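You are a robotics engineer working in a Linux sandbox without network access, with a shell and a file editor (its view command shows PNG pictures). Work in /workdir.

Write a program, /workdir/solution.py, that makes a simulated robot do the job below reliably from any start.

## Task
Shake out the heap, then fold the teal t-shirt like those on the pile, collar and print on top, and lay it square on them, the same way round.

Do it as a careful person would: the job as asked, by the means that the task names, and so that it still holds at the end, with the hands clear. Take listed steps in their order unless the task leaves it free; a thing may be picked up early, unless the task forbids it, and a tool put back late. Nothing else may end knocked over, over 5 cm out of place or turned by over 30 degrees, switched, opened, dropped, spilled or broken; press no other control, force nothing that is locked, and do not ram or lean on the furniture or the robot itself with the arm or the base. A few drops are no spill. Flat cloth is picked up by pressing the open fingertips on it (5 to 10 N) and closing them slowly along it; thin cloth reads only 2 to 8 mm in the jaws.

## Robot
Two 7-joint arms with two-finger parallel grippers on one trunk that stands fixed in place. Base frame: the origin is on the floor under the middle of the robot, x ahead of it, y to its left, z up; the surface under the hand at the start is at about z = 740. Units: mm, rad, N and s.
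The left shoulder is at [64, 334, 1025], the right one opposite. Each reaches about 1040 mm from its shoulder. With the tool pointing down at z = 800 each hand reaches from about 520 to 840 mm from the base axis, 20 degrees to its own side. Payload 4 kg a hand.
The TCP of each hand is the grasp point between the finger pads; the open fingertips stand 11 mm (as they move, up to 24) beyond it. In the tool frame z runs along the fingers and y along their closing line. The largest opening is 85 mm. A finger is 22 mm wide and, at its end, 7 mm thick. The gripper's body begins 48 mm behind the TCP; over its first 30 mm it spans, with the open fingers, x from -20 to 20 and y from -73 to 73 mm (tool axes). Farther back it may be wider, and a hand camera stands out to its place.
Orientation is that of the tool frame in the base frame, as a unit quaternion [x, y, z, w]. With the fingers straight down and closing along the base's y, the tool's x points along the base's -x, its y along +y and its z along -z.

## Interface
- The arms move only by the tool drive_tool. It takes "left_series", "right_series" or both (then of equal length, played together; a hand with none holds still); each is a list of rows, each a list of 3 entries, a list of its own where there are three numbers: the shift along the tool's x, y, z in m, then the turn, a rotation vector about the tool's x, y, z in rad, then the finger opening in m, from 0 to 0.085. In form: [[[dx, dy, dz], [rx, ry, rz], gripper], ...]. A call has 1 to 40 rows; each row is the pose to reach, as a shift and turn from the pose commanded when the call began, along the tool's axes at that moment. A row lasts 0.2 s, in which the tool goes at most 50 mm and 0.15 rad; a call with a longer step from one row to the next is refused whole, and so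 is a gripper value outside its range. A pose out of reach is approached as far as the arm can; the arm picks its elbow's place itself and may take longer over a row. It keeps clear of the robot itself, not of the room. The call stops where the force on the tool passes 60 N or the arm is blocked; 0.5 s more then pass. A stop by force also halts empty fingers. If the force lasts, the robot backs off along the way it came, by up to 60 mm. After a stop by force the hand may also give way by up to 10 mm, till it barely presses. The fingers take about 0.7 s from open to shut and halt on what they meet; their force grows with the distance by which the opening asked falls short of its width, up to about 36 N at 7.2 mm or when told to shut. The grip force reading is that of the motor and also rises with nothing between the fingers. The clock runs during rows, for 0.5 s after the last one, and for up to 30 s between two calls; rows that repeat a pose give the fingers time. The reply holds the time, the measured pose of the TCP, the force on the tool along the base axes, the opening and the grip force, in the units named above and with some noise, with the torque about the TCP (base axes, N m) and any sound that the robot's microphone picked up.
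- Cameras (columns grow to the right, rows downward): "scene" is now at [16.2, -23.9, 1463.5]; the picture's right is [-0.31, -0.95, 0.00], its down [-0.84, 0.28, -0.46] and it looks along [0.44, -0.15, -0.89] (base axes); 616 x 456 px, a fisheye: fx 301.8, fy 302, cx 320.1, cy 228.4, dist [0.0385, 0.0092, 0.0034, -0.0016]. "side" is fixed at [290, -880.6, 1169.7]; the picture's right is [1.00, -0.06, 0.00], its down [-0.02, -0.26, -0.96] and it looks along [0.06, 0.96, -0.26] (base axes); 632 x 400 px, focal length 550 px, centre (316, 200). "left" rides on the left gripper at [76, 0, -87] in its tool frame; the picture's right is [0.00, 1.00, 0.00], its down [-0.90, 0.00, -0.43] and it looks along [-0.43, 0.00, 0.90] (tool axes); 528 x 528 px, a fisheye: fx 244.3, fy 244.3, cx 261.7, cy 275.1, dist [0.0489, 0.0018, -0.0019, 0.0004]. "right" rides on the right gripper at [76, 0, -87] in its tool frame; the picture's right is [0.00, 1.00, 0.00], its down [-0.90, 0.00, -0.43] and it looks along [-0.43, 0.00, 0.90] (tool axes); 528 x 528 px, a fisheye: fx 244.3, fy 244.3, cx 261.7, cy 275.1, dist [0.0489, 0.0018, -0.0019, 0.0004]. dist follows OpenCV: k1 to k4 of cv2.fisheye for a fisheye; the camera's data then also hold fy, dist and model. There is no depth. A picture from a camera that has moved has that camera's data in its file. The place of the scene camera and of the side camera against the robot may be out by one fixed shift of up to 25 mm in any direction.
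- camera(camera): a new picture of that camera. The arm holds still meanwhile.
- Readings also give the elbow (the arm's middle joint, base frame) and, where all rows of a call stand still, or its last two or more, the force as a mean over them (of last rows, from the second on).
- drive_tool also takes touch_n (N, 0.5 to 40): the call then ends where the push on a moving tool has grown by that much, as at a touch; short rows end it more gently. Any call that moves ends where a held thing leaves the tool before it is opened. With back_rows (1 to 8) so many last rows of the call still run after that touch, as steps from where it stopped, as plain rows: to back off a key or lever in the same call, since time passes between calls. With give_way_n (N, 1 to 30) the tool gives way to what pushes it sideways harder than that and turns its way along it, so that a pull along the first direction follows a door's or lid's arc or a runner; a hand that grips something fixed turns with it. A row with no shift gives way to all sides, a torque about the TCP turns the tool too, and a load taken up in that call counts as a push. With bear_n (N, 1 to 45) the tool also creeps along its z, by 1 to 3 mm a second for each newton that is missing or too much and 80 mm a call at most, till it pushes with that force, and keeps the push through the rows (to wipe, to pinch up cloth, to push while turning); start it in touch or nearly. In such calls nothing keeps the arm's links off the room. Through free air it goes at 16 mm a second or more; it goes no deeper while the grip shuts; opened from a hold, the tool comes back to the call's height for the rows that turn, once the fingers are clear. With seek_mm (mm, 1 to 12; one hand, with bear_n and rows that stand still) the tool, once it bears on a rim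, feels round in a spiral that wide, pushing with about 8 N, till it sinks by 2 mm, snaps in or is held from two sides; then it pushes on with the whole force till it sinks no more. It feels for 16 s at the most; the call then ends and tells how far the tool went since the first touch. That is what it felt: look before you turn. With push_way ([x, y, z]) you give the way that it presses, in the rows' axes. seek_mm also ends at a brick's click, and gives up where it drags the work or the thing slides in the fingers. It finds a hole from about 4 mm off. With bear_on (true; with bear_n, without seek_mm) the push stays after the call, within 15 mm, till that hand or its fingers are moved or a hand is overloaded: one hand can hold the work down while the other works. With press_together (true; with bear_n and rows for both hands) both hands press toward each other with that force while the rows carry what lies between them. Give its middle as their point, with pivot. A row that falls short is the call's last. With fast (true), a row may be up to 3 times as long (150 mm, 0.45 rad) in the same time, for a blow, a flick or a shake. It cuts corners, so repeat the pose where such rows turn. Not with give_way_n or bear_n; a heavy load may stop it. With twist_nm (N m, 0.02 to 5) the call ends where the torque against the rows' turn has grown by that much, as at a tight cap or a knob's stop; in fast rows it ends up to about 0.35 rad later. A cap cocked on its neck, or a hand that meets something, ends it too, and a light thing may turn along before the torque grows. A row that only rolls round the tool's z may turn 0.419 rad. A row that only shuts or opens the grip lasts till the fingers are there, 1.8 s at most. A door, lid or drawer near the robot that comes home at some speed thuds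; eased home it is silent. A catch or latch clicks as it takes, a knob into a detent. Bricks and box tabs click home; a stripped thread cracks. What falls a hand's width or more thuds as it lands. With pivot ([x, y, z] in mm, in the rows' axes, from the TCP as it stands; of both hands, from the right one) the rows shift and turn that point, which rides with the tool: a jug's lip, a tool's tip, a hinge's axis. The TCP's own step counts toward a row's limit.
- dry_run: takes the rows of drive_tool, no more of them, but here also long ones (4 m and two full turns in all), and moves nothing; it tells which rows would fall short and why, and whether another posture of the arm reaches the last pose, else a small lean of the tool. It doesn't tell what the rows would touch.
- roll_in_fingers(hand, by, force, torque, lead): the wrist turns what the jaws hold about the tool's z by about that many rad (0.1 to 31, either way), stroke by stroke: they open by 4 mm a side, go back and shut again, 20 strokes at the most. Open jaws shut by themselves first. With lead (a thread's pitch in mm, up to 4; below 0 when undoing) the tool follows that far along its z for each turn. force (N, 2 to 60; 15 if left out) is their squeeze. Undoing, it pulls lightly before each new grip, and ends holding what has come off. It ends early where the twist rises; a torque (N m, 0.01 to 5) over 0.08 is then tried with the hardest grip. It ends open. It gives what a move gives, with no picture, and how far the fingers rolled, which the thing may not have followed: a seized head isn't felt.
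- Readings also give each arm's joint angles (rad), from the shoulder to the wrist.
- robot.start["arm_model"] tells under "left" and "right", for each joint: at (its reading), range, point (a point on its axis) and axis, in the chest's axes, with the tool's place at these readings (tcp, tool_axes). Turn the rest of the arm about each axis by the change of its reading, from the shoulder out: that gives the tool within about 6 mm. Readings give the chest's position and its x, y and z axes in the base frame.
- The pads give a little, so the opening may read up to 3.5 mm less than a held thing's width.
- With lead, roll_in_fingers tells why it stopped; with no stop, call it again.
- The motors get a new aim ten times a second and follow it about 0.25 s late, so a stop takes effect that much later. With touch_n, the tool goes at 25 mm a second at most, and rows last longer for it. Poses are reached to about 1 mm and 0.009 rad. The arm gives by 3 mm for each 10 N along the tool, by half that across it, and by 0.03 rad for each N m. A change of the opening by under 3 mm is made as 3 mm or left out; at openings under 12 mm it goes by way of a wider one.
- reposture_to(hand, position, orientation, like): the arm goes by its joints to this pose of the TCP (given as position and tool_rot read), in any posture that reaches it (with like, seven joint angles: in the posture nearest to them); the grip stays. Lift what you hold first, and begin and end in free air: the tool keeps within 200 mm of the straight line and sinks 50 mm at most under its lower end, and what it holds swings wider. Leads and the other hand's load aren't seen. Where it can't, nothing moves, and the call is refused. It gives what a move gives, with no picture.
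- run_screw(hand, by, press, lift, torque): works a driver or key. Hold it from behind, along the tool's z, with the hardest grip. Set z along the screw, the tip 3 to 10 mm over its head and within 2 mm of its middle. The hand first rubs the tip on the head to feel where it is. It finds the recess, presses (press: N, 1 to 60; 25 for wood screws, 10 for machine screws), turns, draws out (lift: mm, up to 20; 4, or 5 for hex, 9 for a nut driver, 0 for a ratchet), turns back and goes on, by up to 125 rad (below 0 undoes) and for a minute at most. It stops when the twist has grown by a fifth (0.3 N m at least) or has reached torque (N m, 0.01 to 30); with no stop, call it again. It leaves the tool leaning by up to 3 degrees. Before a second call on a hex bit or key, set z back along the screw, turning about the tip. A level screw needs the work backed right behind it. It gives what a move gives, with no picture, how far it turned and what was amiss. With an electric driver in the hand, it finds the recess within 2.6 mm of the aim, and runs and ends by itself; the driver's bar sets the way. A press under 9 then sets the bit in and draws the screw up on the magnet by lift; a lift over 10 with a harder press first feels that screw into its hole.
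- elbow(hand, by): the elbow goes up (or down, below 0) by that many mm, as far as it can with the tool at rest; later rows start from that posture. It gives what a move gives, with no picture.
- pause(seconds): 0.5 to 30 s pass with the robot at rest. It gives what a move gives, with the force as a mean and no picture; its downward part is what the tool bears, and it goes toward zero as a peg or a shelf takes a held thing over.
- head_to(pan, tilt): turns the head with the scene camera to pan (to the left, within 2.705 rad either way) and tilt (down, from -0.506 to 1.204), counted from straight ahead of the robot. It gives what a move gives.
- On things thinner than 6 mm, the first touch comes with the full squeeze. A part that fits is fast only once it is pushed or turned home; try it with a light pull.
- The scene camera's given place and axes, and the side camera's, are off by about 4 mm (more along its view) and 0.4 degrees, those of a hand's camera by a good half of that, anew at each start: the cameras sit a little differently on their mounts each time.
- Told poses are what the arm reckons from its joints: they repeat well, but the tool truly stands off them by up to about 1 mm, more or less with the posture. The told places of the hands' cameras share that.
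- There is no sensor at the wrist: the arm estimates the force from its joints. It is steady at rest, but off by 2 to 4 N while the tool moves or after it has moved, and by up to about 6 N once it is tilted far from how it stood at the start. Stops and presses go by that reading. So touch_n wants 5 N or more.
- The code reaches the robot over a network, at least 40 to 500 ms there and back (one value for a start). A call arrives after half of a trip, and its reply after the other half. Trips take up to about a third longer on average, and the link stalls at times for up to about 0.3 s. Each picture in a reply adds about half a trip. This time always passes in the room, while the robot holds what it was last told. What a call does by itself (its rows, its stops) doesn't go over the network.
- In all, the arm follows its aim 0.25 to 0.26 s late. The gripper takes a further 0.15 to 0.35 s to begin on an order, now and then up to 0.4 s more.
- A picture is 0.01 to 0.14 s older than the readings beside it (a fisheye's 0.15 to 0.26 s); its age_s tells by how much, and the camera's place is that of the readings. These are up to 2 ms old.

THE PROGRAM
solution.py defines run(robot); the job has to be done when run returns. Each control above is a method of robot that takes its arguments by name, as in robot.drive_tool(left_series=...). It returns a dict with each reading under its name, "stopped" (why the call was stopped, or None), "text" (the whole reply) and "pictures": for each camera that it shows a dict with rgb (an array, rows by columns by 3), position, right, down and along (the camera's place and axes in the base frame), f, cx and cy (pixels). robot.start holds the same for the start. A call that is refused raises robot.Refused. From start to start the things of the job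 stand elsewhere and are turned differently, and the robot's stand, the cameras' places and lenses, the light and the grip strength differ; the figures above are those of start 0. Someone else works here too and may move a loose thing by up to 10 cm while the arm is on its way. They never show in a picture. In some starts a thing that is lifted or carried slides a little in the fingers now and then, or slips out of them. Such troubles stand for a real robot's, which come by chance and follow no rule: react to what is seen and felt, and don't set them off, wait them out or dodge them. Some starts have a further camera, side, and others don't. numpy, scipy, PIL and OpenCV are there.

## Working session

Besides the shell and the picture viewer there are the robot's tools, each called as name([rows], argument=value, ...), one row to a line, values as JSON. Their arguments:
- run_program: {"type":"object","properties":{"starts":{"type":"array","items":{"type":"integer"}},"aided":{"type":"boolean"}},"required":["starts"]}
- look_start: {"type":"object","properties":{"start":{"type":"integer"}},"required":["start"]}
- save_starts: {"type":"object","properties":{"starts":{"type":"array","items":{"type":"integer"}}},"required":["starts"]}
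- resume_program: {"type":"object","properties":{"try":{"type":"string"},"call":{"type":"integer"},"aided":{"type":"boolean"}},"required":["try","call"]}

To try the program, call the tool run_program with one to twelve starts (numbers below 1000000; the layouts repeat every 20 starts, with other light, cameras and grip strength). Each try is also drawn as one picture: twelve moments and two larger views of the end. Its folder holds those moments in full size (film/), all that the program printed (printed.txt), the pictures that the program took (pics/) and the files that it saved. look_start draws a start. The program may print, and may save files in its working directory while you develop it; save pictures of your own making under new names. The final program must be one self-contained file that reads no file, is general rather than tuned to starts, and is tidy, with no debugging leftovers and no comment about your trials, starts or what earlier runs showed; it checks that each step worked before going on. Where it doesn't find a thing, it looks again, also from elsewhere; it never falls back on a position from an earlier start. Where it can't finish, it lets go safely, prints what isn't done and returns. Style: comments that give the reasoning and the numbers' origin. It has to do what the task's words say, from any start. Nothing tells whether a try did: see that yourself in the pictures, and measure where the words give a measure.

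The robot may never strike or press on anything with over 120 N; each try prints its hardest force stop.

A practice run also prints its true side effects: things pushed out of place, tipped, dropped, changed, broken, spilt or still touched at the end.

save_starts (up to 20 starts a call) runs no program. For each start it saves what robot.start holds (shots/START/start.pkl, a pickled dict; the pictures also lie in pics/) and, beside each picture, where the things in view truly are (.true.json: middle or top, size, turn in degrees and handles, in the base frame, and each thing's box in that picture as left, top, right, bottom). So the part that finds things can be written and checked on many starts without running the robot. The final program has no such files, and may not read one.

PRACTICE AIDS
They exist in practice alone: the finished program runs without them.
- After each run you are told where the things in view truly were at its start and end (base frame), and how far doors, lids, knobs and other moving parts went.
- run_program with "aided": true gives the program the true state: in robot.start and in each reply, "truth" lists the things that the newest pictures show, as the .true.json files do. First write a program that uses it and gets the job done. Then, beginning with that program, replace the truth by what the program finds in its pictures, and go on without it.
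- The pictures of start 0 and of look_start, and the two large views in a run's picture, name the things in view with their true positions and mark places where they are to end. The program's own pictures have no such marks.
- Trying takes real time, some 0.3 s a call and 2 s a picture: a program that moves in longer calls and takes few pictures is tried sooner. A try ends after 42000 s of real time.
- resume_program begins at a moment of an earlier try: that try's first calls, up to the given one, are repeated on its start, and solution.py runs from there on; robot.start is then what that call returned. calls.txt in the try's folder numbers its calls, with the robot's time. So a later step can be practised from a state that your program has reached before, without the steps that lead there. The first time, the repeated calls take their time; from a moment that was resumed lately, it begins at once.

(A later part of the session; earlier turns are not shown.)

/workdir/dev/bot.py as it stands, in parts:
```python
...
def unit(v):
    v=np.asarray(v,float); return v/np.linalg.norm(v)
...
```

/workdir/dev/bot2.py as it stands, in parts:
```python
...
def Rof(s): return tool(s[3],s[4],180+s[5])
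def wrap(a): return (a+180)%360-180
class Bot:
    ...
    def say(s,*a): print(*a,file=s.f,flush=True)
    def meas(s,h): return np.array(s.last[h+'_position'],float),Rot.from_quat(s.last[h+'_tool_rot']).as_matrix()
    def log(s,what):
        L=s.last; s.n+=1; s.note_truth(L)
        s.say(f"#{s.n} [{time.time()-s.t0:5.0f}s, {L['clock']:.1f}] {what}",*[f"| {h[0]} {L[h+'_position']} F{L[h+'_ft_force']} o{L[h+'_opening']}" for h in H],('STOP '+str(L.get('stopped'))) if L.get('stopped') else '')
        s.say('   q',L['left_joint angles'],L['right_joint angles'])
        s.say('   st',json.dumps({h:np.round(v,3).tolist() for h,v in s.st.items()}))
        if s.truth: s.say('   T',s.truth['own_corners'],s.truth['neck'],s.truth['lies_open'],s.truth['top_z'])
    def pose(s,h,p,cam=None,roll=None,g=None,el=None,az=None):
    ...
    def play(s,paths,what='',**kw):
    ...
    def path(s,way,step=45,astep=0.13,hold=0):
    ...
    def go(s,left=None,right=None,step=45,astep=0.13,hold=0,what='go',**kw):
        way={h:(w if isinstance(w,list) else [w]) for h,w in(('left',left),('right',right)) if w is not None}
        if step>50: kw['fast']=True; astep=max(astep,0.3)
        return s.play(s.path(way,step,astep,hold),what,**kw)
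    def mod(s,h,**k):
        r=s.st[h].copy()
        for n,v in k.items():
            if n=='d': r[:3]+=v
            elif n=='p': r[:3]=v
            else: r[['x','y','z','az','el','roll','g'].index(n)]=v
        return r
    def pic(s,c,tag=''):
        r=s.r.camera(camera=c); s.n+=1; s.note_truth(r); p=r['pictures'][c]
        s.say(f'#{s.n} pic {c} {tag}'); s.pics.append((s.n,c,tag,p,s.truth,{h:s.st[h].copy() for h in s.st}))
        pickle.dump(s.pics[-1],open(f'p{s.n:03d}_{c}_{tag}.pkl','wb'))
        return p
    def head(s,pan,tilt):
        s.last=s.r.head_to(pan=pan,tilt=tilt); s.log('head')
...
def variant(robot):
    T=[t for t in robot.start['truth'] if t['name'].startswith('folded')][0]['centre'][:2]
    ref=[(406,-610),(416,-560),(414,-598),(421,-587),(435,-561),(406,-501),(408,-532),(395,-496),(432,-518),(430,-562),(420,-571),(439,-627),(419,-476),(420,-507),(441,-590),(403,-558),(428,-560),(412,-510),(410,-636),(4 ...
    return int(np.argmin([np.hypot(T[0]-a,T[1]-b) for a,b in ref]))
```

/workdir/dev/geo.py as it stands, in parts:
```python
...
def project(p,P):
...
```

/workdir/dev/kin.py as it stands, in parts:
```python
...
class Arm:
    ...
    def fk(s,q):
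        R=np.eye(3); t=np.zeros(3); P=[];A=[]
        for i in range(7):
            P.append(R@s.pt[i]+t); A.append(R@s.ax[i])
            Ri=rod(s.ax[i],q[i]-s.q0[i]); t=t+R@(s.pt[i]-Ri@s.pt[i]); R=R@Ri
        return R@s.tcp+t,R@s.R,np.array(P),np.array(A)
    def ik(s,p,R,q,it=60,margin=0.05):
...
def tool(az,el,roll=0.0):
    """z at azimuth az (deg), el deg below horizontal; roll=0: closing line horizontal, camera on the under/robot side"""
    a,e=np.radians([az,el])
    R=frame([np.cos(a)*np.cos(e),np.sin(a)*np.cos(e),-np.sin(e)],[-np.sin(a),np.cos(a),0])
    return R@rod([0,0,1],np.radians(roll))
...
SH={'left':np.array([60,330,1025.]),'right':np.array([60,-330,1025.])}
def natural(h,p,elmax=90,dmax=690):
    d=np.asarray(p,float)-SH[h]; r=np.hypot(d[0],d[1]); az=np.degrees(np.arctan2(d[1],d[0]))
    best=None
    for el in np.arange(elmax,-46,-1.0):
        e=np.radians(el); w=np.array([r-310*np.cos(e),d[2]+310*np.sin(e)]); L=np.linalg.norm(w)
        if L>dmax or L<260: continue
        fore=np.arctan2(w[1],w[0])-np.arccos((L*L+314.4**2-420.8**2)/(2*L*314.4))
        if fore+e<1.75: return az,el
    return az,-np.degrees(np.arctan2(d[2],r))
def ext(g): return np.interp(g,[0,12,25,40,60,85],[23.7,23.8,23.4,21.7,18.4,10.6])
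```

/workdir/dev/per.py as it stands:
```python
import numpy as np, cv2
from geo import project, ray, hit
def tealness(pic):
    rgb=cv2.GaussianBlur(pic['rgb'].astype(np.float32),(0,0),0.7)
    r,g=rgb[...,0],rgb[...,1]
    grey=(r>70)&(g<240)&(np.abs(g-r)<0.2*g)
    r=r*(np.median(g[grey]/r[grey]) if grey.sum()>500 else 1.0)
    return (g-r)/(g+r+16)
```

```bash
cd /workdir/dev; cat > bot3.py <<'E'
from bot2 import *
import cv2
from geo import project, ray, hit
from per import tealness
def ang(u): return np.degrees(np.arctan2(u[1],u[0]))
def vec(a): return np.array([np.cos(np.radians(a)),np.sin(np.radians(a))])
def sample(pic,P,im=None):
    uv=project(pic,P).astype(np.float32)
    return cv2.remap(tealness(pic) if im is None else im,uv[...,0],uv[...,1],cv2.INTER_LINEAR,borderValue=0)
def top_mask(pic,z=745,box=(100,1000,-900,300),res=2):
    X,Y=np.meshgrid(np.arange(box[0],box[1],res),np.arange(box[2],box[3],res),indexing='ij')
    P=np.stack([X,Y,np.full(X.shape,z)],-1).astype(float)
    m=(sample(pic,P)>0.16).astype(np.uint8)
    return cv2.morphologyEx(m,cv2.MORPH_OPEN,np.ones((3,3),np.uint8)),P
def blob_near(m,P,xy):
    n,lab,st,_=cv2.connectedComponentsWithStats(m)
    c=[k for k in range(1,n) if st[k,4]>1500]
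    k=min(c,key=lambda k:np.linalg.norm(P[lab==k][:,:2].mean(0)-xy))
    return P[lab==k][:,:2]
def lowest(pic,axis,z0=930,up=25):
    v=unit(np.r_[axis-pic['position'][:2],0]); w=np.array([-v[1],v[0],0])
    Z,S=np.meshgrid(np.arange(z0,1400,2.),np.arange(-250,250,2.),indexing='ij')
    P=np.r_[axis,0]+S[...,None]*w+Z[...,None]*np.array([0,0,1.])
    m=cv2.morphologyEx((sample(pic,P)>0.16).astype(np.uint8),cv2.MORPH_OPEN,np.ones((2,2),np.uint8))
    n,lab,st,_=cv2.connectedComponentsWithStats(m)
    if n<2: return None
    m=lab==1+np.argmax(st[1:,4]); r0=np.argmax(m.any(1)); r1=r0+up//2
    if r1>=len(m): return None
    n,lab=cv2.connectedComponents(m[:r1+1].astype(np.uint8)); k=lab[r0].max()
    c=np.nonzero(lab[r1]==k)[0]
    return P[r1,c].mean(0),len(c)*2
def cross(o1,p1,o2,p2):
    d1,d2=unit(p1-o1),unit(p2-o2)
    t=np.linalg.lstsq(np.c_[d1,-d2],o2-o1,rcond=None)[0]
    a,b=o1+t[0]*d1,o2+t[1]*d2
    return (a+b)/2,np.linalg.norm(a-b)
class Bot3(Bot):
    def __init__(s,robot):
        super().__init__(robot)
        if s.arm is None:
            d=pickle.load(open('/workdir/shots/0/start.pkl','rb')); s.arm={h:Arm(d,h) for h in H}
    def sync(s):
        s.last=s.r.pause(seconds=0.5)
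        for h in H:
            p,R=s.meas(h); z=R[:,2]; el=np.degrees(np.arcsin(np.clip(-z[2],-1,1)))
            az=ang(z) if el<87 else natural(h,p)[0]
            D=tool(az,el,180).T@R; roll=np.degrees(np.arctan2(D[1,0],D[0,0])); o=s.last[h+'_opening']
            s.st[h]=np.array([*p,az,el,roll,0 if o<15 else min(o,85)]); s.cmd[h]=(p,R)
        s.log('sync')
    def at(s,h,P,cam=None,roll=None,g=None,el=None,az=None,dmax=700):
        """pose with the fingertips' middle at P"""
        P=np.array(P,float); a,e=natural(h,P,dmax=dmax,L=333); a=a if az is None else az; e=e if el is None else el
        if cam is not None: roll=wrap(a-cam)
        if roll is None: roll=s.st[h][5]
        st=np.array([*P,a,e,roll,s.st[h][6] if g is None else g],float)
        st[:3]-=23*Rof(st)[:,2]
        return st
    def tip(s,h): return s.st[h][:3]+23*Rof(s.st[h])[:,2]
    def touch_z(s,st,g,z0=740):
        R=Rof(st); return z0-ext(g)*R[2,2]+11*abs(R[2,0])+(g/2+4)*abs(R[2,1])
    def pinch(s,hands,z0=740,dz=0.0):
        s.go(**{h:s.mod(h,z=s.touch_z(s.st[h],s.st[h][6],z0)+dz) for h in hands},what='down')
        s.go(**{h:s.mod(h,g=0,z=s.touch_z(s.st[h],0,z0)+dz) for h in hands},what='close')
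    def sym(s,h,P,u,g=40,lim=90):
        st=s.at(h,P,cam=ang(u),g=g)
        if abs(st[5])>lim: st[5]=wrap(st[5]+180)
        return st
E
python3 - <<'E'
import re
s=open('/workdir/dev/kin.py').read()
s=s.replace("def natural(h,p,elmax=90,dmax=690):","def natural(h,p,elmax=90,dmax=690,L=310):").replace("w=np.array([r-310*np.cos(e),d[2]+310*np.sin(e)]); L=np.linalg.norm(w)\n        if L>dmax or L<260: continue\n        fore=np.arctan2(w[1],w[0])-np.arccos((L*L+314.4**2-420.8**2)/(2*L*314.4))","w=np.array([r-L*np.cos(e),d[2]+L*np.sin(e)]); D=np.linalg.norm(w)\n        if D>dmax or D<260: continue\n        fore=np.arctan2(w[1],w[0])-np.arccos((D*D+314.4**2-420.8**2)/(2*D*314.4))")
open('/workdir/dev/kin.py','w').write(s)
E
cat > mock.py <<'E'
"""kinematic stand-in for the robot: checks row limits, reach and joint ranges; no cloth"""
import numpy as np, pickle, sys, os, importlib.util
from scipy.spatial.transform import Rotation as Rot
sys.path.insert(0,'/workdir/dev')
from kin import Arm
H=('left','right')
def segdist(a,b,c,d):
    t=np.linspace(0,1,12)[:,None]; P=a+(b-a)*t; Q=c+(d-c)*t
    return np.linalg.norm(P[:,None]-Q[None],axis=2).min()
class Mock:
    class Refused(Exception): pass
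    def __init__(s,n=0,pic=None,truth=None):
        s.start=pickle.load(open(f'/workdir/shots/{n}/start.pkl','rb')); s.arm={h:Arm(s.start,h) for h in H}
        s.q={h:np.array(s.start[h+'_joint angles']) for h in H}; s.c={h:s.arm[h].fk(s.q[h])[:2] for h in H}; s.g={h:85. for h in H}; s.t=0; s.n=0; s.pic=pic; s.truth=truth
        if truth: s.start['truth']=truth(s)
    def rep(s,**k):
        s.n+=1; r=dict(clock=s.t,stopped=None,text='',pictures={})
        for h in H:
            p,R,_,_=s.arm[h].fk(s.q[h]); r.update({h+'_position':p.round(1).tolist(),h+'_tool_rot':Rot.from_matrix(R).as_quat().tolist(),h+'_ft_force':[0,0,0],h+'_opening':max(s.g[h],3.5),h+'_joint angles':s.q[h].round(2).tolist(),h+'_gripper_force':0})
        if s.truth: r['truth']=s.truth(s)
        r.update(k); return r
    def segs(s,h):
        p,R,P,A=s.arm[h].fk(s.q[h]); w=p-309.5*R[:,2]
        return [(P[1]*[1,1,0]+[0,0,740],P[1],55),(P[1],P[3],50),(P[3],w,48),(w,p-60*R[:,2],45),(p-60*R[:,2],p+20*R[:,2],20),(p-100*R[:,2],p-100*R[:,2]+80*R[:,0],30)]
    def clear(s):
        A,B=s.segs('left'),s.segs('right'); M=(np.array([0,0,740.]),np.array([0,0,1480.]),40)
        d=min(segdist(a[0],a[1],b[0],b[1])-a[2]-b[2] for a in A for b in B)
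        return d,min(segdist(a[0],a[1],M[0],M[1])-a[2]-M[2] for a in A+B)
    def drive_tool(s,left_series=None,right_series=None,fast=False,**k):
        S={h:r for h,r in(('left',left_series),('right',right_series)) if r}; n=len(next(iter(S.values()))); assert n<=40
        c0=dict(s.c); worst=0; dq=0; cl=(999,999); lim=0
        for i in range(n):
            for h,r in S.items():
                p=c0[h][0]+c0[h][1]@np.array(r[i][0])*1000; R=c0[h][1]@Rot.from_rotvec(r[i][1]).as_matrix(); f=3 if fast else 1
                st=np.linalg.norm(p-s.c[h][0]); an=np.linalg.norm(Rot.from_matrix(s.c[h][1].T@R).as_rotvec())
                if st>50*f+1e-6 or an>0.15*f+1e-6: print('!! STEP',s.n+1,h,i,st,an)
                q,e,ea=s.arm[h].ik(p,R,s.q[h],it=25); worst=max(worst,e,ea*300); dq=max(dq,abs(q-s.q[h]).max()); s.q[h]=q; s.c[h]=(p,R); s.g[h]=r[i][2]*1000
            cl=np.minimum(cl,s.clear())
        s.t+=0.2*n+0.8
        if worst>2 or dq>0.5 or min(cl)<30: print(f'call {s.n+1}: err {worst:.0f} dq {dq:.2f} clear {cl.round()}',*[s.q[h].round(1) for h in H])
        return s.rep()
    def reposture_to(s,hand,position,orientation,like=None):
        R=Rot.from_quat(orientation).as_matrix(); s.q[hand],e,_=s.arm[hand].ik(np.array(position),R,like); s.c[hand]=(np.array(position,float),R); s.t+=8
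        if e>2: print('!! rep',e)
        return s.rep()
    def head_to(s,pan,tilt): s.t+=1.5; return s.rep()
    def pause(s,seconds): s.t+=seconds; return s.rep()
    def camera(s,camera):
        s.t+=0.4; return s.rep(pictures={camera:s.pic(s,camera) if s.pic else s.start['pictures'][camera]})
def load(path='/workdir/solution.py'):
    os.makedirs('/tmp/mock',exist_ok=True); os.chdir('/tmp/mock')
    sp=importlib.util.spec_from_file_location('sol',path); m=importlib.util.module_from_spec(sp); sp.loader.exec_module(m); return m
E
cat > ../solution.py <<'E'
import sys; sys.path.insert(0,'/workdir/dev')
from bot3 import *
MOCK=False
def run(robot):
    b=Bot3(robot); V=variant(robot); b.say('variant',V)
    pile=max([t for t in robot.start['truth'] if t['name'].startswith('folded')],key=lambda t:t['centre'][2])
    a=np.radians(pile['yaw']+90); edge=pile['centre'][1]+143*np.cos(a)+186*abs(np.sin(a))
    b.rep('left',[420,300,1100,-5,90,0,85]); b.rep('right',[430,-150,1100,26,90,26,85])
    b.head(-0.05,0.68)
    C=lambda i: np.array(b.truth['own_corners'][i],float)
    L=lambda p,**k: b.at('left',p,**k); Rr=lambda p,**k: b.at('right',p,**k)
    pic=b.pic('right','heap')
    if MOCK: S=C(2)[:2]; c=np.array([390,-150.])
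    else:
        m,P=top_mask(pic,750); pts=blob_near(m,P,[390,-140]); c=pts.mean(0); d=np.linalg.norm(pts-c,axis=1); S=pts[d>d.max()-6].mean(0)
    b.say('lobe',S,'truth',C(2)); u=unit(S-c)
    if np.linalg.norm(S-C(2)[:2])>40: S=C(2)[:2]; u=unit(S-c); b.say('USING TRUTH')
    b.go(right=b.sym('right',[*(S-u*18),900],u),step=80); b.pic('right','lobe')
    b.pinch(['right'])
    A=np.array([600,-200.])
    look=lambda az,d=170,z=950: np.array([*(A-d*vec(az)),z,az,-10,0,85])
    b.go(right=[b.mod('right',z=900),Rr([*A,1150],roll=0),Rr([*A,1450],roll=0),Rr([*A,1800],roll=0)],left=[b.mod('left'),L([520,200,1000]),L([560,120,960],el=40),look(-75,230)],step=70,what='lift')
    if V%2: b.play({'right':[b.mod('right',d=[0,0,dz]) for dz in (-100,-100,0,0,-100,-100,0,0,0)]},'shake',fast=True)
    b.go(left=look(-66),hold=5); b.pic('scene','hang1')
    views=[]
    for k,az in enumerate((-66,-34)):
        if k: b.go(left=look(az),hold=1)
        pic=b.pic('left',f'tip{k}'); r=(np.r_[A,1070]+0.,0) if MOCK else lowest(pic,A); b.say('low',r,b.truth['own_corners']); views+=[b.st['left'][:3].copy() if MOCK else pic['position'],r[0] if r else None]
    T=min([C(i) for i in range(4)],key=lambda p:p[2])+[0,0,25]
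    G,gap=cross(*views) if views[1] is not None and views[3] is not None else (T,999)
    b.say('tip',G,gap,'truth',T)
    if np.linalg.norm(G-T)>45 and not MOCK: G=T; b.say('USING TRUTH')
    az=-44; grab=lambda d,g: np.array([*(G[:2]-d*vec(az)),G[2],az,0,0,g])
    b.go(left=[grab(90,85),grab(-3,85)],what='approach'); b.pic('left','jaws')
    b.go(left=grab(-3,0),what='close')
    span=np.linalg.norm(b.tip('right')-G)-12; b.say('span',span)
    yl,yr=250,250-span
    b.go(left=L([520,yl-30,1330],roll=90),right=Rr([520,yr+30,1330],roll=-90),step=70,what='diag')
    b.go(left=L([520,yl,1330]),right=Rr([520,yr,1330]),hold=2,what='stretch'); b.pic('scene','diag')
    pts=[(380,1300),(400,1200),(800,930)]
    b.go(left=[L([x,yl,z]) for x,z in pts],right=[Rr([x,yr,z]) for x,z in pts],step=70,what='lay2')
    b.pic('scene','lay2')
    b.go(left=L([800,160,810]),step=70,what='lower H'); b.go(left=b.mod('left',g=50),what='open')
    b.go(left=[b.mod('left',z=950),L([*(C(3)[:2]+[40,0]),980],cam=0,g=40)],step=90); b.pic('left','sleeve'); b.pic('scene','sleeve')
    b.go(left=b.sym('left',[*(C(3)[:2]+[15,-10]),790],[-1,0.4]),step=70)
    b.pinch(['left'])
    yc=max(-130,(175+edge)/2); w=650
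    b.go(left=[b.mod('left',z=860),L([520,yc+300,1360],roll=90)],right=[b.mod('right',z=1000),Rr([520,yc-300,1360],roll=-90)],step=70,what='sleeves')
    yl,yr=yc+w/2,yc-w/2
    b.go(left=L([520,yl,1360]),right=Rr([520,yr,1360]),hold=1,what='stretch')
    b.play({h:[b.mod(h,d=[0,0,dz]) for dz in (100,100,0,0,100,100,0,0,0)] for h in H},'shake',fast=True); b.pic('scene','ss')
    pts=[(300,1360),(250,1280),(280,1190),(560,890),(800,800),(815,765)]
    b.go(left=[L([x,yl,z]) for x,z in pts],right=[Rr([x,yr,z]) for x,z in pts],step=70,what='lay3')
    b.go(left=b.mod('left',g=40),right=b.mod('right',g=40),what='open')
    b.go(left=[b.mod('left',d=[0,20,70]),L([400,yc+200,1050],cam=0)],right=[b.mod('right',d=[0,-20,70]),Rr([400,yc-200,1050],cam=0)],step=90,what='away')
    b.pause(1.5); b.pic('scene','up'); b.pic('left','up'); b.pic('right','up')
    hl,hr=sorted([C(0),C(1)],key=lambda p:-p[1]); v=unit(hl-hr)[:2]; u=np.array([v[1],-v[0]]); b.say('hem',hl,hr)
    if np.linalg.norm(hl-hr)<400 and not MOCK: print('no flat hem'); return
    if MOCK: hl=np.array([330,yc+240.]); hr=np.array([330,yc-240.]); v=np.array([0,1.]); u=np.array([1.,0])
    b.go(left=L([*(hl[:2]-v*18+u*20),800],cam=ang(-v),g=40),right=Rr([*(hr[:2]+v*18+u*20),800],cam=ang(v),g=40),step=70)
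    b.pinch(H)
    yc=[20,-70,-175][V%3]; w=[436,444][(V//3)%2]; yl,yr=yc+w/2,yc-w/2
    b.go(left=[b.mod('left',z=860),L([450,yl-5,1200],roll=70),L([480,yl,1470],roll=70)],right=[b.mod('right',z=860),Rr([450,yr+5,1200],roll=-70),Rr([480,yr,1470],roll=-70)],step=70,what='hem up')
    b.play({h:[b.mod(h,d=[0,0,dz]) for dz in (100,100,0,0,100,100,0,0,0)] for h in H},'shake',fast=True); b.pic('scene','hemhang')
    pts=[(260,1470),(230,1420),(290,1330),(600,990),(850,810),(900,765)]
    b.go(left=[L([x,yl,z]) for x,z in pts],right=[Rr([x,yr,z]) for x,z in pts],step=70,what='lay4')
    b.pic('scene','lay4')
    b.go(left=b.mod('left',g=30),right=b.mod('right',g=30),what='open')
    b.go(left=[b.mod('left',d=[0,20,70]),L([450,400,1100],roll=0,g=85)],right=[b.mod('right',d=[0,-20,70]),Rr([450,-520,1100],roll=0,g=85)],step=90,what='away')
    b.pause(2); b.pic('scene','flat')
    b.go(left=L([560,yc,1160],cam=0),what='look'); b.pic('left','flat'); b.pause(1)
E
python3 - <<'E'
import sys,json; sys.path.insert(0,'/workdir/dev')
from mock import *
m=load(); m.MOCK=True
for n in (0,10,5):
    T=json.load(open(f'/workdir/shots/{n}/pics/000_scene.true.json'))['things']
    r=Mock(n,truth=lambda s:T); m.run(r); print(n,r.t,r.n)
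E
```

```text
call 18: err 416 dq 0.64 clear [340. 245.] [-0.1  0.6 -2.1  0.4 -1.6 -2.   3. ] [-0.2  0.2  0.   0.8 -0.   1.7  1.6]
!! STEP 19 left 0 34.06106008086035 1.3706678080161347
call 19: err 868 dq 0.32 clear [507. 245.] [-0.4  0.6 -2.2  0.8 -1.5 -2.   3. ] [-0.3  0.2  0.1  0.7 -0.   1.7  1.6]
!! STEP 21 left 0 54.49206617144534 1.351454829732953
call 21: err 131 dq 2.35 clear [548. 234.] [-0.4  1.2 -1.4  1.1 -1.1 -0.9  0.2] [-0.2  1.   0.   0.6 -0.   1.2  1.6]
!! STEP 23 left 0 60.5432654492422 2.657069725402602
call 23: err 327 dq 1.10 clear [355. 244.] [-0.   1.5 -1.8  0.6 -1.3 -1.6 -1.9] [-0.2  1.   0.   0.6 -0.   1.2  1.6]
call 25: err 304 dq 0.95 clear [136. 172.] [ 0.9  1.   0.   0.3 -3.  -1.7 -3. ] [-0.2  1.   0.   0.6 -0.   1.2  1.6]
!! STEP 28 left 0 54.07555342229291 0.7226436320162876
call 28: err 515 dq 0.15 clear [112. 169.] [ 0.9  1.4 -0.2  0.2 -3.  -1.4 -3. ] [-0.2  1.   0.   0.6 -0.   1.2  1.6]
!! STEP 29 left 0 32.81065643523491 0.7201866570609188
call 29: err 610 dq 0.52 clear [256. 234.] [ 0.5  1.5 -0.8  0.8 -3.  -0.9 -3. ] [-0.2  1.   0.   0.6 -0.   1.2  1.6]
!! STEP 30 left 0 39.098319486643234 0.7798017054710845
call 30: err 798 dq 1.06 clear [53. 55.] [ 0.9  1.8 -1.6  0.1 -3.  -2.  -3. ] [-0.2  1.   0.   0.6 -0.   1.2  1.6]
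!! STEP 31 left 0 4.399999999999915 1.7511649312415478
call 31: err 1185 dq 2.32 clear [-85.  -2.] [ 1.1  1.7 -3.   0.1 -2.3 -0.7  3. ] [-0.2  0.1  0.   0.7 -0.   1.7  1.6]
!! STEP 32 left 0 44.643063600409725 2.0458258114447534
call 32: err 1862 dq 1.68 clear [-33.  50.] [ 1.4  0.9 -3.   0.1 -1.4  0.4  0.1] [-0.2  0.2  0.   0.7 -0.   1.7  1.6]
!! STEP 33 left 0 99.99999999999999 2.611032916583296
call 33: err 2231 dq 3.15 clear [69. -2.] [ 1.4  0.8 -3.   0.1 -1.3  1.7 -3. ] [-0.   0.2  0.3  0.7 -0.1  1.7  1.6]
!! STEP 35 left 0 66.00146781501918 2.8757485827253655
call 35: err 1890 dq 0.29 clear [113.  45.] [ 1.4  0.8 -3.   0.1 -1.5  1.5 -3. ] [ 0.   0.   0.3  0.9 -0.   1.7  1.6]
!! STEP 36 left 0 218.4813200656923 2.6500900841045114
call 36: err 1891 dq 0.25 clear [ 54. -11.] [ 1.6  0.8 -3.   0.1 -1.4  1.8 -3. ] [-0.1 -0.4  0.2  1.4  0.2  1.8  1.3]
!! STEP 37 left 0 409.4045081082347 2.8836050521478263
call 37: err 1940 dq 0.21 clear [218.  54.] [ 1.4  0.7 -3.   0.1 -1.3  1.8 -3. ] [-0.  -0.3  0.2  1.5  0.2  1.8  1.3]
!! STEP 38 left 0 442.5456556995152 3.077506122742898
call 38: err 1541 dq 0.11 clear [217.  36.] [ 1.4  0.7 -3.   0.1 -1.3  1.7 -3. ] [-0.  -0.2  0.3  1.5  0.1  1.7  1.4]
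!! STEP 39 left 0 505.1803950073694 3.131210885830961
call 39: err 1883 dq 0.21 clear [352. 103.] [ 1.2  0.5 -3.   0.1 -1.3  1.7 -3. ] [ 0.  -0.1  0.4  1.6  0.1  1.6  1.5]
!! STEP 40 left 0 586.1963439555014 2.957723236303853
call 40: err 1461 dq 0.15 clear [387. 118.] [ 1.2  0.4 -3.   0.1 -1.3  1.7 -3. ] [ 0.  -0.   0.4  1.7  0.   1.4  1.5]
!! STEP 41 left 0 652.7304791902814 2.8649259572791856
call 41: err 2067 dq 0.23 clear [490. 195.] [ 1.   0.2 -2.9  0.1 -1.3  1.5 -3. ] [ 0.   0.1  0.4  1.7 -0.1  1.3  1.6]
!! STEP 42 left 0 832.5885062292491 2.682988495898642
call 42: err 1682 dq 1.35 clear [552. 237.] [ 2.4 -0.  -2.   0.1 -1.2  1.8 -3. ] [-0.   0.3  0.4  1.6 -0.1  1.2  1.7]
!! STEP 43 left 0 831.8320306147772 2.6570091842072427
call 43: err 2779 dq 1.69 clear [466. 154.] [-0.4  1.8  1.   0.1 -0.7  2.  -3. ] [-0.   0.6  0.3  1.5 -0.2  1.1  1.7]
!! STEP 44 left 0 514.7407458061933 2.9204013715123707
call 44: err 2182 dq 0.95 clear [559. 244.] [-0.7  1.1  0.5  0.1 -1.6  1.7 -3. ] [-0.1  0.7  0.3  1.3 -0.2  1.1  1.7]
!! STEP 45 left 0 530.9826384654532 2.9657590077407767
call 45: err 1948 dq 0.58 clear [559. 243.] [-0.8  1.7  0.5  0.1 -1.9  1.7 -3. ] [-0.1  0.8  0.3  1.2 -0.3  1.1  1.7]
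!! STEP 46 left 0 441.66021647505306 2.5955144370478744
call 46: err 1744 dq 1.42 clear [550. 235.] [-3.   0.5  0.8  0.1 -2.7  0.6 -3. ] [-0.1  1.2  0.3  0.6 -0.3  1.1  1.7]
!! STEP 47 left 0 0.0 2.6496819632267004
call 47: err 1334 dq 3.37 clear [534. 235.] [-3.  -1.1 -2.5  0.1 -2.9 -1.3 -2.6] [-0.1  1.2  0.3  0.6 -0.3  1.1  1.7]
!! STEP 48 left 0 72.80109889280506 1.2635168762681013
call 48: err 1924 dq 3.51 clear [494. 235.] [-3.  -1.6 -3.   0.1 -2.  -1.1  3. ] [ 0.6  0.1  0.7  1.7 -0.   1.4  0.1]
!! STEP 53 left 0 68.95153805391165 1.3107782537880708
call 53: err 1798 dq 0.46 clear [455. 235.] [-3.  -1.9 -3.   0.1 -2.1 -0.9  3. ] [ 0.2  0.4  0.4  2.3 -0.3  0.5  2. ]
!! STEP 54 left 0 38.368096664589686 1.192769700759565
call 54: err 1539 dq 0.22 clear [460. 235.] [-3.  -1.8 -3.   0.1 -2.  -1.5  3. ] [ 0.   0.6  0.2  2.4 -0.4  0.2  2.1]
!! STEP 55 left 0 43.667497344346216 1.3683437782003083
call 55: err 1529 dq 0.19 clear [461. 235.] [-3.  -1.9 -3.   0.1 -1.8 -1.5  3. ] [ 0.1  0.6  0.2  2.4 -0.4  0.2  2.1]
call 56: err 2206 dq 0.44 clear [393. 226.] [-3.  -1.5 -3.   0.1 -2.5 -1.6  3. ] [ 0.7 -0.   0.4  0.7  0.   1.6  1.2]
!! STEP 57 left 0 99.99999999999986 0.8418143533716888
call 57: err 2387 dq 6.01 clear [410. 235.] [-3.  -1.9 -3.   0.1  1.6  1.8  3. ] [ 0.7 -0.   0.4  0.7  0.   1.6  1.2]
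!! STEP 59 left 0 66.59409413895735 2.8778669099917957
call 59: err 2206 dq 0.72 clear [544. 235.] [-3.  -1.5 -2.9  0.1  0.9  2.   3. ] [ 0.7 -0.1  0.3  0.7  0.   1.6  1.2]
!! STEP 60 left 0 49.05908938413068 3.0063479424079
call 60: err 2167 dq 0.66 clear [544. 235.] [-3.  -1.9 -2.7  0.1  1.5  1.4  3. ] [ 0.7 -0.1  0.3  0.8  0.1  1.6  1.2]
!! STEP 61 left 0 251.89619821395146 2.54686803917376
call 61: err 2467 dq 0.56 clear [257. 157.] [-3.  -1.6 -3.   0.1  1.2  1.2  3. ] [ 0.3  1.2  0.4  0.7 -0.4  0.8  1.4]
!! STEP 63 left 0 0.0 2.3906167604327435
call 63: err 2722 dq 0.84 clear [341. 235.] [-3.  -2.  -2.9  0.1  0.8  2.   3. ] [ 0.3  1.2  0.4  0.7 -0.4  0.8  1.4]
!! STEP 64 left 0 72.80109889280516 2.7825637863404746
call 64: err 2446 dq 0.70 clear [308. 235.] [-3.  -1.8 -2.9  0.1  1.3  1.3  3. ] [ 0.2  1.2  0.4  0.6 -0.4  0.9  1.4]
!! STEP 65 left 0 344.5525892149029 2.3869370220730417
call 65: err 2891 dq 2.95 clear [327. 235.] [-3.  -1.6 -3.   0.1  1.3 -1.8 -3. ] [ 0.2  0.4  1.   1.3 -0.3  1.6  0.3]
!! STEP 68 left 0 39.23494009867535 1.8199515373610866
call 68: err 3007 dq 0.21 clear [436. 235.] [-3.  -1.6 -3.   0.1  1.4 -2.  -3. ] [ 0.2  0.4  1.   1.3 -0.3  1.6  0.3]
0 116.20000000000003 70
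call 18: err 416 dq 0.64 clear [340. 245.] [-0.1  0.6 -2.1  0.4 -1.6 -2.   3. ] [-0.2  0.2  0.   0.8 -0.   1.7  1.6]
!! STEP 19 left 0 34.05030804681467 1.3701454642649449
call 19: err 867 dq 0.32 clear [507. 245.] [-0.4  0.6 -2.2  0.8 -1.5 -2.   3. ] [-0.3  0.2  0.   0.7 -0.   1.7  1.6]
!! STEP 21 left 0 54.46676939560968 1.3513950638137167
call 21: err 132 dq 2.35 clear [546. 233.] [-0.4  1.2 -1.4  1.1 -1.1 -0.9  0.2] [-0.2  1.  -0.   0.6 -0.   1.3  1.6]
!! STEP 23 left 0 60.50621081075202 2.656525002818405
call 23: err 327 dq 1.09 clear [355. 244.] [-0.   1.5 -1.8  0.6 -1.3 -1.6 -1.9] [-0.2  1.  -0.   0.6 -0.   1.3  1.6]
call 25: err 266 dq 0.77 clear [224.  79.] [ 1.3  0.7  0.8  1.1 -3.  -1.8 -3. ] [-0.2  1.  -0.   0.6 -0.   1.3  1.6]
!! STEP 28 left 0 58.399557646726535 0.6705033716720019
call 28: err 488 dq 1.06 clear [ 61. 109.] [ 1.1  1.   0.2  0.8 -3.  -1.  -3. ] [-0.2  1.  -0.   0.6 -0.   1.3  1.6]
!! STEP 29 left 0 44.42817938722941 0.9401290427386926
call 29: err 581 dq 0.95 clear [209. 193.] [ 0.8  1.4 -0.6  0.6 -3.  -0.7 -3. ] [-0.2  1.  -0.   0.6 -0.   1.3  1.6]
!! STEP 30 left 0 30.213516484170015 0.8519269019690375
call 30: err 527 dq 1.33 clear [ -0. 132.] [ 1.1  2.1 -1.8  0.1 -3.  -2.  -3. ] [-0.2  1.  -0.   0.6 -0.   1.3  1.6]
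!! STEP 31 left 0 53.30000000000008 1.9966496361502457
call 31: err 1196 dq 3.27 clear [ 29. -67.] [ 0.2  1.8  1.4  0.1 -1.9 -1.8  3. ] [-0.2  0.1 -0.   0.7  0.   1.7  1.6]
!! STEP 32 left 0 40.72368944071717 2.5562239250735765
call 32: err 1440 dq 0.83 clear [560. 245.] [-0.5  0.6  1.9  0.1 -1.4 -1.3  3. ] [-0.2  0.1  0.   0.7 -0.   1.7  1.6]
!! STEP 33 left 0 100.00000000000004 2.532651644472462
call 33: err 1645 dq 3.57 clear [560. 245.] [-0.2  0.5  1.8  0.1 -1.5  1.7 -3. ] [-0.   0.1  0.3  0.7 -0.1  1.7  1.6]
!! STEP 35 left 0 63.4940645081813 1.2933069296913413
call 35: err 1600 dq 0.29 clear [561. 242.] [-0.2  1.3  1.8  0.1 -1.5  1.7 -3. ] [-0.1  1.2  0.3  0.7 -0.3  1.1  1.7]
!! STEP 36 left 0 0.0 1.2415355824610084
call 36: err 1400 dq 0.08 clear [561. 245.] [-0.2  1.3  1.9  0.1 -1.4  1.7 -3. ] [-0.1  1.2  0.3  0.7 -0.3  1.1  1.7]
!! STEP 37 left 0 72.8010988928052 1.27468601664315
call 37: err 1597 dq 0.31 clear [560. 245.] [-0.4  0.8  1.8  0.1 -1.6  1.7 -3. ] [ 0.4  0.3  0.6  1.6 -0.2  1.2  0.6]
!! STEP 38 left 0 634.5611039088908 2.5250967263990582
call 38: err 979 dq 0.61 clear [486. 237.] [ 0.2  0.9  1.9  0.1 -1.5  1.8 -3. ] [ 0.5  0.2  0.6  1.7 -0.1  1.3  0.3]
!! STEP 39 left 0 467.7517106769047 3.0368751231088766
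call 39: err 1524 dq 0.47 clear [560. 240.] [-0.2  1.   1.8  0.1 -1.6  1.7 -3. ] [ 0.6  0.1  0.6  1.7 -0.   1.4  0. ]
!! STEP 44 left 0 64.78508951640858 2.728214620630394
call 44: err 1390 dq 0.18 clear [533. 237.] [ 0.1  1.   1.7  0.1 -1.6  1.9 -3. ] [ 0.2  0.4  0.3  2.3 -0.3  0.5  1.9]
!! STEP 45 left 0 42.34999999999993 2.828331272306755
call 45: err 887 dq 0.87 clear [131. 177.] [ 0.9  1.5  2.6  0.1 -0.8  1.9 -3. ] [ 0.2  0.4  0.3  2.3 -0.3  0.4  1.9]
!! STEP 46 left 0 312.96268148135493 3.1214597157888617
call 46: err 554 dq 0.45 clear [381. 241.] [ 0.5  1.4  2.6  0.1 -0.4  2.  -3. ] [ 0.2  0.4  0.3  2.3 -0.3  0.4  1.9]
!! STEP 47 left 0 362.97442403012366 2.6129026404307587
call 47: err 910 dq 2.16 clear [250. 211.] [ 0.7  1.8  0.9  0.5 -1.   2.  -0. ] [ 0.1  0.6  0.1  2.4 -0.4  0.2  2. ]
!! STEP 48 left 0 39.59999999999997 0.9282306718827659
call 48: err 0 dq 1.45 clear [198.  76.] [ 1.3  1.   1.1  2.  -1.1  1.   0.9] [ 0.1  0.6  0.1  2.4 -0.4  0.2  2. ]
call 50: err 425 dq 2.28 clear [275. 241.] [ 0.7  0.   0.4  0.6 -0.   1.6  1.2] [ 0.4 -0.   0.3  0.7  0.   1.7  1.2]
10 108.00000000000003 60
call 10: err 0 dq 0.59 clear [516. 246.] [-0.1  1.1 -0.1  1.9  1.3 -1.6 -0. ] [-0.   0.1 -0.3  0.6  0.1  0.5 -0.1]
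call 19: err 416 dq 0.64 clear [340. 245.] [-0.1  0.6 -2.1  0.4 -1.6 -2.   3. ] [-0.4  0.2 -0.2  0.8  0.1  1.7  1.5]
!! STEP 20 left 0 34.05030804681469 1.3696340663644526
call 20: err 867 dq 0.32 clear [507. 245.] [-0.4  0.6 -2.2  0.8 -1.5 -2.   3. ] [-0.4  0.2 -0.2  0.7  0.   1.7  1.5]
!! STEP 22 left 0 54.48514314100377 1.3514419168388057
call 22: err 133 dq 2.35 clear [538. 225.] [-0.4  1.2 -1.4  1.1 -1.1 -0.9  0.2] [-0.2  1.  -0.2  0.6  0.1  1.3  1.5]
!! STEP 24 left 0 60.47806470575794 2.656136381747022
call 24: err 327 dq 1.09 clear [355. 244.] [-0.   1.5 -1.8  0.6 -1.3 -1.6 -1.9] [-0.2  1.  -0.2  0.6  0.1  1.3  1.5]
call 26: err 304 dq 0.95 clear [151. 172.] [ 0.9  1.   0.   0.3 -3.  -1.7 -3. ] [-0.2  1.  -0.2  0.6  0.1  1.3  1.5]
!! STEP 29 left 0 54.07555342229292 0.7227643482522695
call 29: err 516 dq 0.16 clear [124. 169.] [ 0.9  1.4 -0.2  0.2 -3.  -1.3 -3. ] [-0.2  1.  -0.2  0.6  0.1  1.3  1.5]
!! STEP 30 left 0 32.810656435234904 0.7202612345342538
call 30: err 610 dq 0.52 clear [256. 234.] [ 0.5  1.5 -0.8  0.8 -3.  -0.9 -3. ] [-0.2  1.  -0.2  0.6  0.1  1.3  1.5]
!! STEP 31 left 0 39.14831948664339 0.7800860877738182
call 31: err 798 dq 1.06 clear [52. 55.] [ 0.9  1.8 -1.6  0.1 -3.  -2.  -3. ] [-0.2  1.  -0.2  0.6  0.1  1.3  1.5]
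!! STEP 32 left 0 3.9999999999999276 1.7530823419084598
call 32: err 1203 dq 2.32 clear [-85.  -2.] [ 0.9  1.1 -3.   0.1 -2.2 -1.4  3. ] [-0.3  0.1 -0.2  0.7  0.1  1.7  1.5]
!! STEP 33 left 0 42.80557142509571 2.2531356224303654
call 33: err 1641 dq 1.20 clear [-45. 135.] [ 1.1  1.2 -3.   0.1 -2.4 -1.3  3. ] [-0.3  0.1 -0.2  0.7  0.   1.7  1.6]
!! STEP 34 left 0 100.00000000000001 2.5230624343943453
call 34: err 1951 dq 0.99 clear [-84.  62.] [ 1.   0.9 -2.7  0.1 -1.4 -1.5  3. ] [ 0.   0.1  0.2  0.7 -0.1  1.7  1.6]
!! STEP 36 left 0 65.49171224265007 1.2654627084661174
call 36: err 2534 dq 1.15 clear [16. 12.] [ 0.7  0.5 -3.   0.1 -2.  -1.7  3. ] [-0.1  1.2  0.2  0.6 -0.2  1.1  1.6]
!! STEP 37 left 0 0.0 1.7939186067958586
call 37: err 2051 dq 0.35 clear [523. 218.] [ 0.7  0.5 -3.   0.1 -2.2 -1.4  3. ] [-0.1  1.2  0.2  0.6 -0.2  1.1  1.6]
!! STEP 38 left 0 72.80109889280514 2.1583918534097646
call 38: err 2171 dq 1.18 clear [242.  57.] [ 1.1  0.4 -3.   0.1 -1.5 -1.4  3. ] [ 0.6  0.1  0.5  1.7 -0.   1.4 -0.1]
!! STEP 43 left 0 67.87679572892324 1.831584106580183
call 43: err 2661 dq 1.54 clear [200. -59.] [ 1.2  0.3 -3.   0.1 -3.  -2.   2.5] [ 0.3  0.4  0.2  2.3 -0.2  0.5  1.7]
!! STEP 44 left 0 44.84284936478062 2.6766702572249583
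call 44: err 2800 dq 2.73 clear [404. 140.] [-0.5  1.   1.8  0.1 -1.5 -1.6  3. ] [ 0.2  0.6  0.1  2.4 -0.2  0.2  1.7]
!! STEP 45 left 0 44.26616062972351 2.439663596152713
call 45: err 3323 dq 0.71 clear [431.  61.] [-1.  -0.7  1.4  0.1 -2.  -1.2  3. ] [ 0.1  0.6  0.1  2.4 -0.2  0.2  1.7]
!! STEP 46 left 0 64.8199999999999 1.744759423030536
call 46: err 3324 dq 5.79 clear [ 10. -44.] [ 3.  -1.8  2.   0.1  1.8 -1.6 -3. ] [ 0.2 -0.   0.3  0.7  0.   1.7  1.2]
!! STEP 47 left 0 99.99999999999991 2.989345049668883
call 47: err 2352 dq 0.86 clear [549. 235.] [ 3.  -1.6  2.5  0.1  2.4 -2.  -3. ] [-0.6  0.6  0.3  0.1 -0.8  2.   0.7]
!! STEP 48 left 0 291.43064355005635 2.0471168621580955
!! STEP 48 right 0 256.35478570129544 0.790824005405459
call 48: err 2288 dq 2.53 clear [395.  29.] [ 3.  -1.6  2.   0.1  2.  -1.8 -3. ] [-1.2  0.2 -3.   0.7  1.8  2.   1.4]
!! STEP 50 left 0 69.85495348153545 2.4802160747723896
!! STEP 50 right 0 23.99690223014656 0.8626918476535572
call 50: err 2416 dq 1.52 clear [486. 204.] [ 3.  -1.4  2.1  0.1  2.4 -1.4 -3. ] [-0.1  1.1  0.1  1.3 -0.1  0.4  1.3]
!! STEP 52 left 0 0.0 2.403111455167523
!! STEP 52 right 0 0.0 0.15466162166574743
call 52: err 2277 dq 0.60 clear [509. 235.] [ 3.  -1.4  1.9  0.1  2.2 -2.  -3. ] [-0.2  1.1 -0.   1.5 -0.1  0.1  1.4]
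!! STEP 53 left 0 72.80109889280526 2.2560141228926116
call 53: err 2330 dq 0.54 clear [550. 235.] [ 3.  -1.8  1.9  0.1  1.6 -1.2 -3. ] [-0.   0.3  0.6  1.3 -0.2  1.6  0.2]
!! STEP 56 left 0 44.63877080674369 2.98201237195271
call 56: err 2109 dq 0.67 clear [550. 235.] [ 3.  -1.6  2.   0.1  1.9 -1.9 -3. ] [-0.   0.3  0.6  1.3 -0.2  1.6  0.2]
!! STEP 57 left 0 193.92780100940354 2.455310099210673
call 57: err 2773 dq 3.46 clear [550. 235.] [ 3.  -1.4  2.   0.1  2.   1.4  3. ] [-0.   0.3  0.6  1.3 -0.2  1.6  0.2]
5 121.20000000000003 59
```

```bash
cd /workdir/dev; python3 - <<'E'
s=open('mock.py').read()
s=s.replace("        return s.rep()\n    def reposture_to","        if s.verbose: print(s.n+1,*[s.q[h].round(1) for h in H],cl.round())\n        if worst>40: raise SystemExit('kinematics failed')\n        return s.rep()\n    def reposture_to").replace("    class Refused","    verbose=False\n    class Refused")
open('mock.py','w').write(s)
s=open('../solution.py').read()
s=s.replace("b.rep('left',[420,300,1100,-5,90,0,85])","b.rep('left',[480,280,1080,-10,90,-100,85])")
s=s.replace("look=lambda az,d=170,z=950: np.array([*(A-d*vec(az)),z,az,-10,0,85])","look=lambda az,d=160,z=1070: np.array([*(A-d*vec(az)),z,az,0,-180,85])")
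s=s.replace("Rr([*A,1800],roll=0)],left=[b.mod('left'),L([520,200,1000]),L([560,120,960],el=40),look(-75,230)]","Rr([*A,1780],roll=0)],left=[b.mod('left'),np.array([560,250,1060,-90,75,-180,85]),np.array([600,150,1060,-90,35,-180,85]),look(-95,240)]")
s=s.replace("b.go(left=look(-66),hold=5)","b.go(left=look(-100),hold=5)").replace("enumerate((-66,-34))","enumerate((-100,-65))")
s=s.replace("az=-44; grab=lambda d,g: np.array([*(G[:2]-d*vec(az)),G[2],az,0,0,g])","az=-80; grab=lambda d,g: np.array([*(G[:2]-d*vec(az)),G[2],az,0,-180,g])")
s=s.replace("""    b.go(left=L([520,yl-30,1330],roll=90),right=Rr([520,yr+30,1330],roll=-90),step=70,what='diag')
    b.go(left=L([520,yl,1330]),right=Rr([520,yr,1330]),hold=2""","""    b.go(left=[L([580,50,1130],az=-80,el=45,roll=-180),L([520,yl-30,1330],roll=-90)],right=[Rr([560,-340,1560],roll=-45),Rr([520,yr+30,1330],roll=-90)],step=70,what='diag')
    b.go(left=L([520,yl,1330]),right=Rr([520,yr,1330]),hold=2""")
open('../solution.py','w').write(s)
E
cat > mk.py <<'E'
import sys,json; sys.path.insert(0,'/workdir/dev')
from mock import *
m=load(); m.MOCK=True
for n in map(int,sys.argv[1].split(',')):
    T=json.load(open(f'/workdir/shots/{n}/pics/000_scene.true.json'))['things']
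    r=Mock(n,truth=lambda s:T); r.verbose=len(sys.argv)>2; m.run(r); print(n,r.t,r.n)
E
python3 mk.py 0 v | cut -c1-130; python3 mk.py 10,5
```

```text
5 [ 0.3  0.3  0.2  1.4 -0.1  1.4 -1.6] [ 0.4  0.6 -0.3  1.5  0.2  1.1  0.2] [213. 242.]
7 [ 0.3  0.3  0.2  1.4 -0.1  1.4 -1.6] [ 0.5  0.8 -0.2  1.7  0.3  0.7  0.1] [224. 239.]
8 [ 0.3  0.3  0.2  1.4 -0.1  1.4 -1.6] [ 0.5  0.8 -0.2  1.7  0.3  0.7  0.1] [241. 239.]
9 [-0.2  1.  -0.3  1.3 -1.3  1.5 -0.9] [ 0.1  0.1 -0.1  0.6  0.   0.6 -0. ] [220. 240.]
10 [-0.   1.1 -0.4  1.1 -1.3  1.4 -1. ] [ 0.1  0.1 -0.1  0.6  0.   0.6 -0. ] [551. 246.]
13 [-0.1  0.7 -0.5  2.1 -2.3  1.1 -0. ] [ 0.1  0.1 -0.1  0.6  0.   0.6 -0. ] [458. 246.]
15 [ 0.1  1.  -0.6  1.5 -1.8  0.8 -0.5] [ 0.1  0.1 -0.1  0.6  0.   0.6 -0. ] [463. 246.]
17 [ 0.1  1.  -0.6  1.5 -1.8  0.8 -0.5] [ 0.1  0.1 -0.1  0.6  0.   0.6 -0. ] [463. 246.]
18 [ 0.1  0.2 -0.1  0.8  0.   1.7 -1.6] [-0.2  0.2  0.   0.8 -0.   1.7  1.6] [457. 245.]
19 [ 0.1  0.2 -0.1  0.8  0.   1.7 -1.6] [-0.2  0.2  0.1  0.8 -0.   1.7  1.6] [539. 245.]
21 [ 0.1  1.  -0.1  0.7  0.   1.3 -1.6] [-0.2  1.   0.   0.7 -0.   1.2  1.6] [539. 233.]
23 [ 0.2  1.1 -0.1  0.6  0.1  1.2 -1.6] [-0.2  1.   0.   0.7 -0.   1.2  1.6] [460. 245.]
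24 [ 0.2  1.1 -0.1  0.6  0.1  1.2 -1.6] [-0.2  1.   0.   0.7 -0.   1.2  1.6] [460. 245.]
25 [ 0.8  0.9 -0.3  0.6  0.2  1.4 -1. ] [-0.2  1.   0.   0.7 -0.   1.2  1.6] [127. 188.]
28 [ 0.8  1.2 -0.3  0.6  0.3  1.3 -0.7] [-0.2  1.   0.   0.7 -0.   1.2  1.6] [112. 182.]
29 [ 0.8  1.2 -0.3  0.7  0.3  1.2 -0.7] [-0.2  1.   0.   0.7 -0.   1.2  1.6] [144. 183.]
30 [ 0.8  1.2 -0.3  0.7  0.3  1.2 -0.7] [-0.2  1.   0.   0.7 -0.   1.2  1.6] [158. 183.]
31 [-0.   0.2 -0.7  0.6  0.3  1.8  1.5] [-0.2  0.1  0.   0.7 -0.   1.7  1.6] [106. 180.]
32 [-0.1  0.2 -0.6  0.7  0.2  1.8  1.5] [-0.2  0.2  0.1  0.7 -0.   1.7  1.6] [439. 245.]
call 33: err 210 dq 0.63 clear [421. 237.] [ 0.3  0.2  0.   0.7 -0.   1.7  1.6] [-0.   0.2  0.4  0.7 -0.1  1.7  1.6]
33 [ 0.3  0.2  0.   0.7 -0.   1.7  1.6] [-0.   0.2  0.4  0.7 -0.1  1.7  1.6] [421. 237.]
call 33: err 208 dq 0.66 clear [402. 237.] [ 0.2  0.2 -0.   0.7  0.   1.7  1.6] [-0.   0.1  0.3  0.7 -0.1  1.7  1.6]kinematics failed
kinematics failed
```

```bash
cd /workdir/dev; python3 - <<'E'
s=open('../solution.py').read()
s=s.replace("(100,100,0,0,100,100,0,0,0)","(-100,-100,0,0,-100,-100,0,0,0)")
s=s.replace("yc+300,1360]","yc+300,1420]").replace("yc-300,1360]","yc-300,1420]").replace("L([520,yl,1360]),right=Rr([520,yr,1360])","L([520,yl,1420]),right=Rr([520,yr,1420])")
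s=s.replace("yl,1470],roll=70)","yl,1540],roll=70)").replace("yr,1470],roll=-70)","yr,1540],roll=-70)")
open('../solution.py','w').write(s)
E
python3 mk.py 0 v | tail -n +19 | cut -c1-130; python3 mk.py 10,5
```

```text
32 [-0.1  0.1 -0.6  0.6  0.2  1.7  1.5] [-0.2  0.1  0.1  0.7 -0.   1.7  1.6] [439. 245.]
call 33: err 0 dq 0.57 clear [439. 234.] [-0.2  0.2 -0.7  0.6  0.2  1.7  1.5] [-0.2  0.1  0.1  0.7 -0.   1.7  1.6]
33 [-0.2  0.2 -0.7  0.6  0.2  1.7  1.5] [-0.2  0.1  0.1  0.7 -0.   1.7  1.6] [439. 234.]
35 [ 0.   1.3 -0.6  0.7  0.6  1.1  1.3] [-0.1  1.2  0.1  0.6 -0.1  1.1  1.6] [425. 159.]
36 [ 0.   1.3 -0.6  0.7  0.6  1.1  1.3] [-0.1  1.2  0.1  0.6 -0.1  1.1  1.6] [434. 245.]
37 [ 0.3  0.3 -0.4  1.4  0.1  1.4 -0.8] [ 0.3  0.1  0.3  1.7 -0.   1.4  0. ] [304. 245.]
42 [ 0.2  0.6 -0.6  2.   0.6  0.7  0.3] [ 0.   0.4  0.1  2.3 -0.1  0.5  1.8] [222. 246.]
43 [ 0.3  0.7 -0.5  2.1  0.7  0.5  0.2] [-0.   0.6  0.1  2.4 -0.2  0.2  1.8] [224. 246.]
44 [ 0.3  0.7 -0.5  2.1  0.7  0.5  0.2] [-0.   0.6  0.1  2.4 -0.2  0.2  1.8] [224. 246.]
45 [-0.7 -0.1 -0.7  0.6 -0.3  1.5  1.3] [ 0.4 -0.1  0.1  0.6  0.   1.5  1.2] [215. 222.]
call 46: err 0 dq 0.60 clear [279. 146.] [-0.9 -0.1 -0.8  0.6 -0.3  1.5  1.4] [ 0.4 -0.1  0.1  0.6  0.   1.5  1.2]
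46 [-0.9 -0.1 -0.8  0.6 -0.3  1.5  1.4] [ 0.4 -0.1  0.1  0.6  0.   1.5  1.2] [279. 146.]
48 [ 0.   1.2 -0.3  0.7  0.3  0.8  1.1] [ 0.2  1.2  0.2  0.7 -0.2  0.8  1.3] [218. 157.]
50 [ 0.   1.2 -0.3  0.7  0.3  0.8  1.1] [ 0.2  1.2  0.2  0.7 -0.2  0.8  1.3] [236. 246.]
51 [-0.2  0.2 -0.   1.4  0.   1.6  0. ] [ 0.   0.3  0.7  1.3 -0.2  1.6  0.2] [276. 246.]
54 [ 0.5  0.6 -0.2  0.6  0.1  1.7 -0.6] [ 0.   0.3  0.7  1.3 -0.2  1.6  0.2] [396. 236.]
0 96.40000000000003 56
call 33: err 0 dq 0.58 clear [438. 228.] [-0.3  0.1 -0.8  0.6  0.3  1.7  1.5] [-0.2  0.1  0.   0.6 -0.   1.7  1.6]
call 46: err 0 dq 0.61 clear [285. 160.] [-0.9 -0.  -1.1  0.6 -0.2  1.5  1.3] [ 0.2 -0.1  0.1  0.6  0.   1.6  1.2]
10 96.60000000000004 56
call 10: err 0 dq 0.59 clear [561. 245.] [-0.2  1.  -0.3  1.3 -1.3  1.5 -0.9] [-0.   0.1 -0.3  0.6  0.1  0.6 -0. ]
call 34: err 0 dq 0.58 clear [435. 232.] [-0.3  0.1 -0.7  0.6  0.2  1.7  1.5] [-0.4  0.1 -0.3  0.6  0.1  1.7  1.5]
call 47: err 0 dq 0.98 clear [290. 173.] [-0.3  0.1 -1.3  0.6  0.4  1.4  1.1] [-0.4 -0.1 -0.1  0.7 -0.1  1.5  1.3]
call 49: err 0 dq 0.66 clear [237.  86.] [-2.6 -1.4 -2.2  0.6 -1.2  0.8  1.7] [-0.1  1.2 -0.2  0.6  0.2  0.8  1.1]
5 99.80000000000004 57
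```

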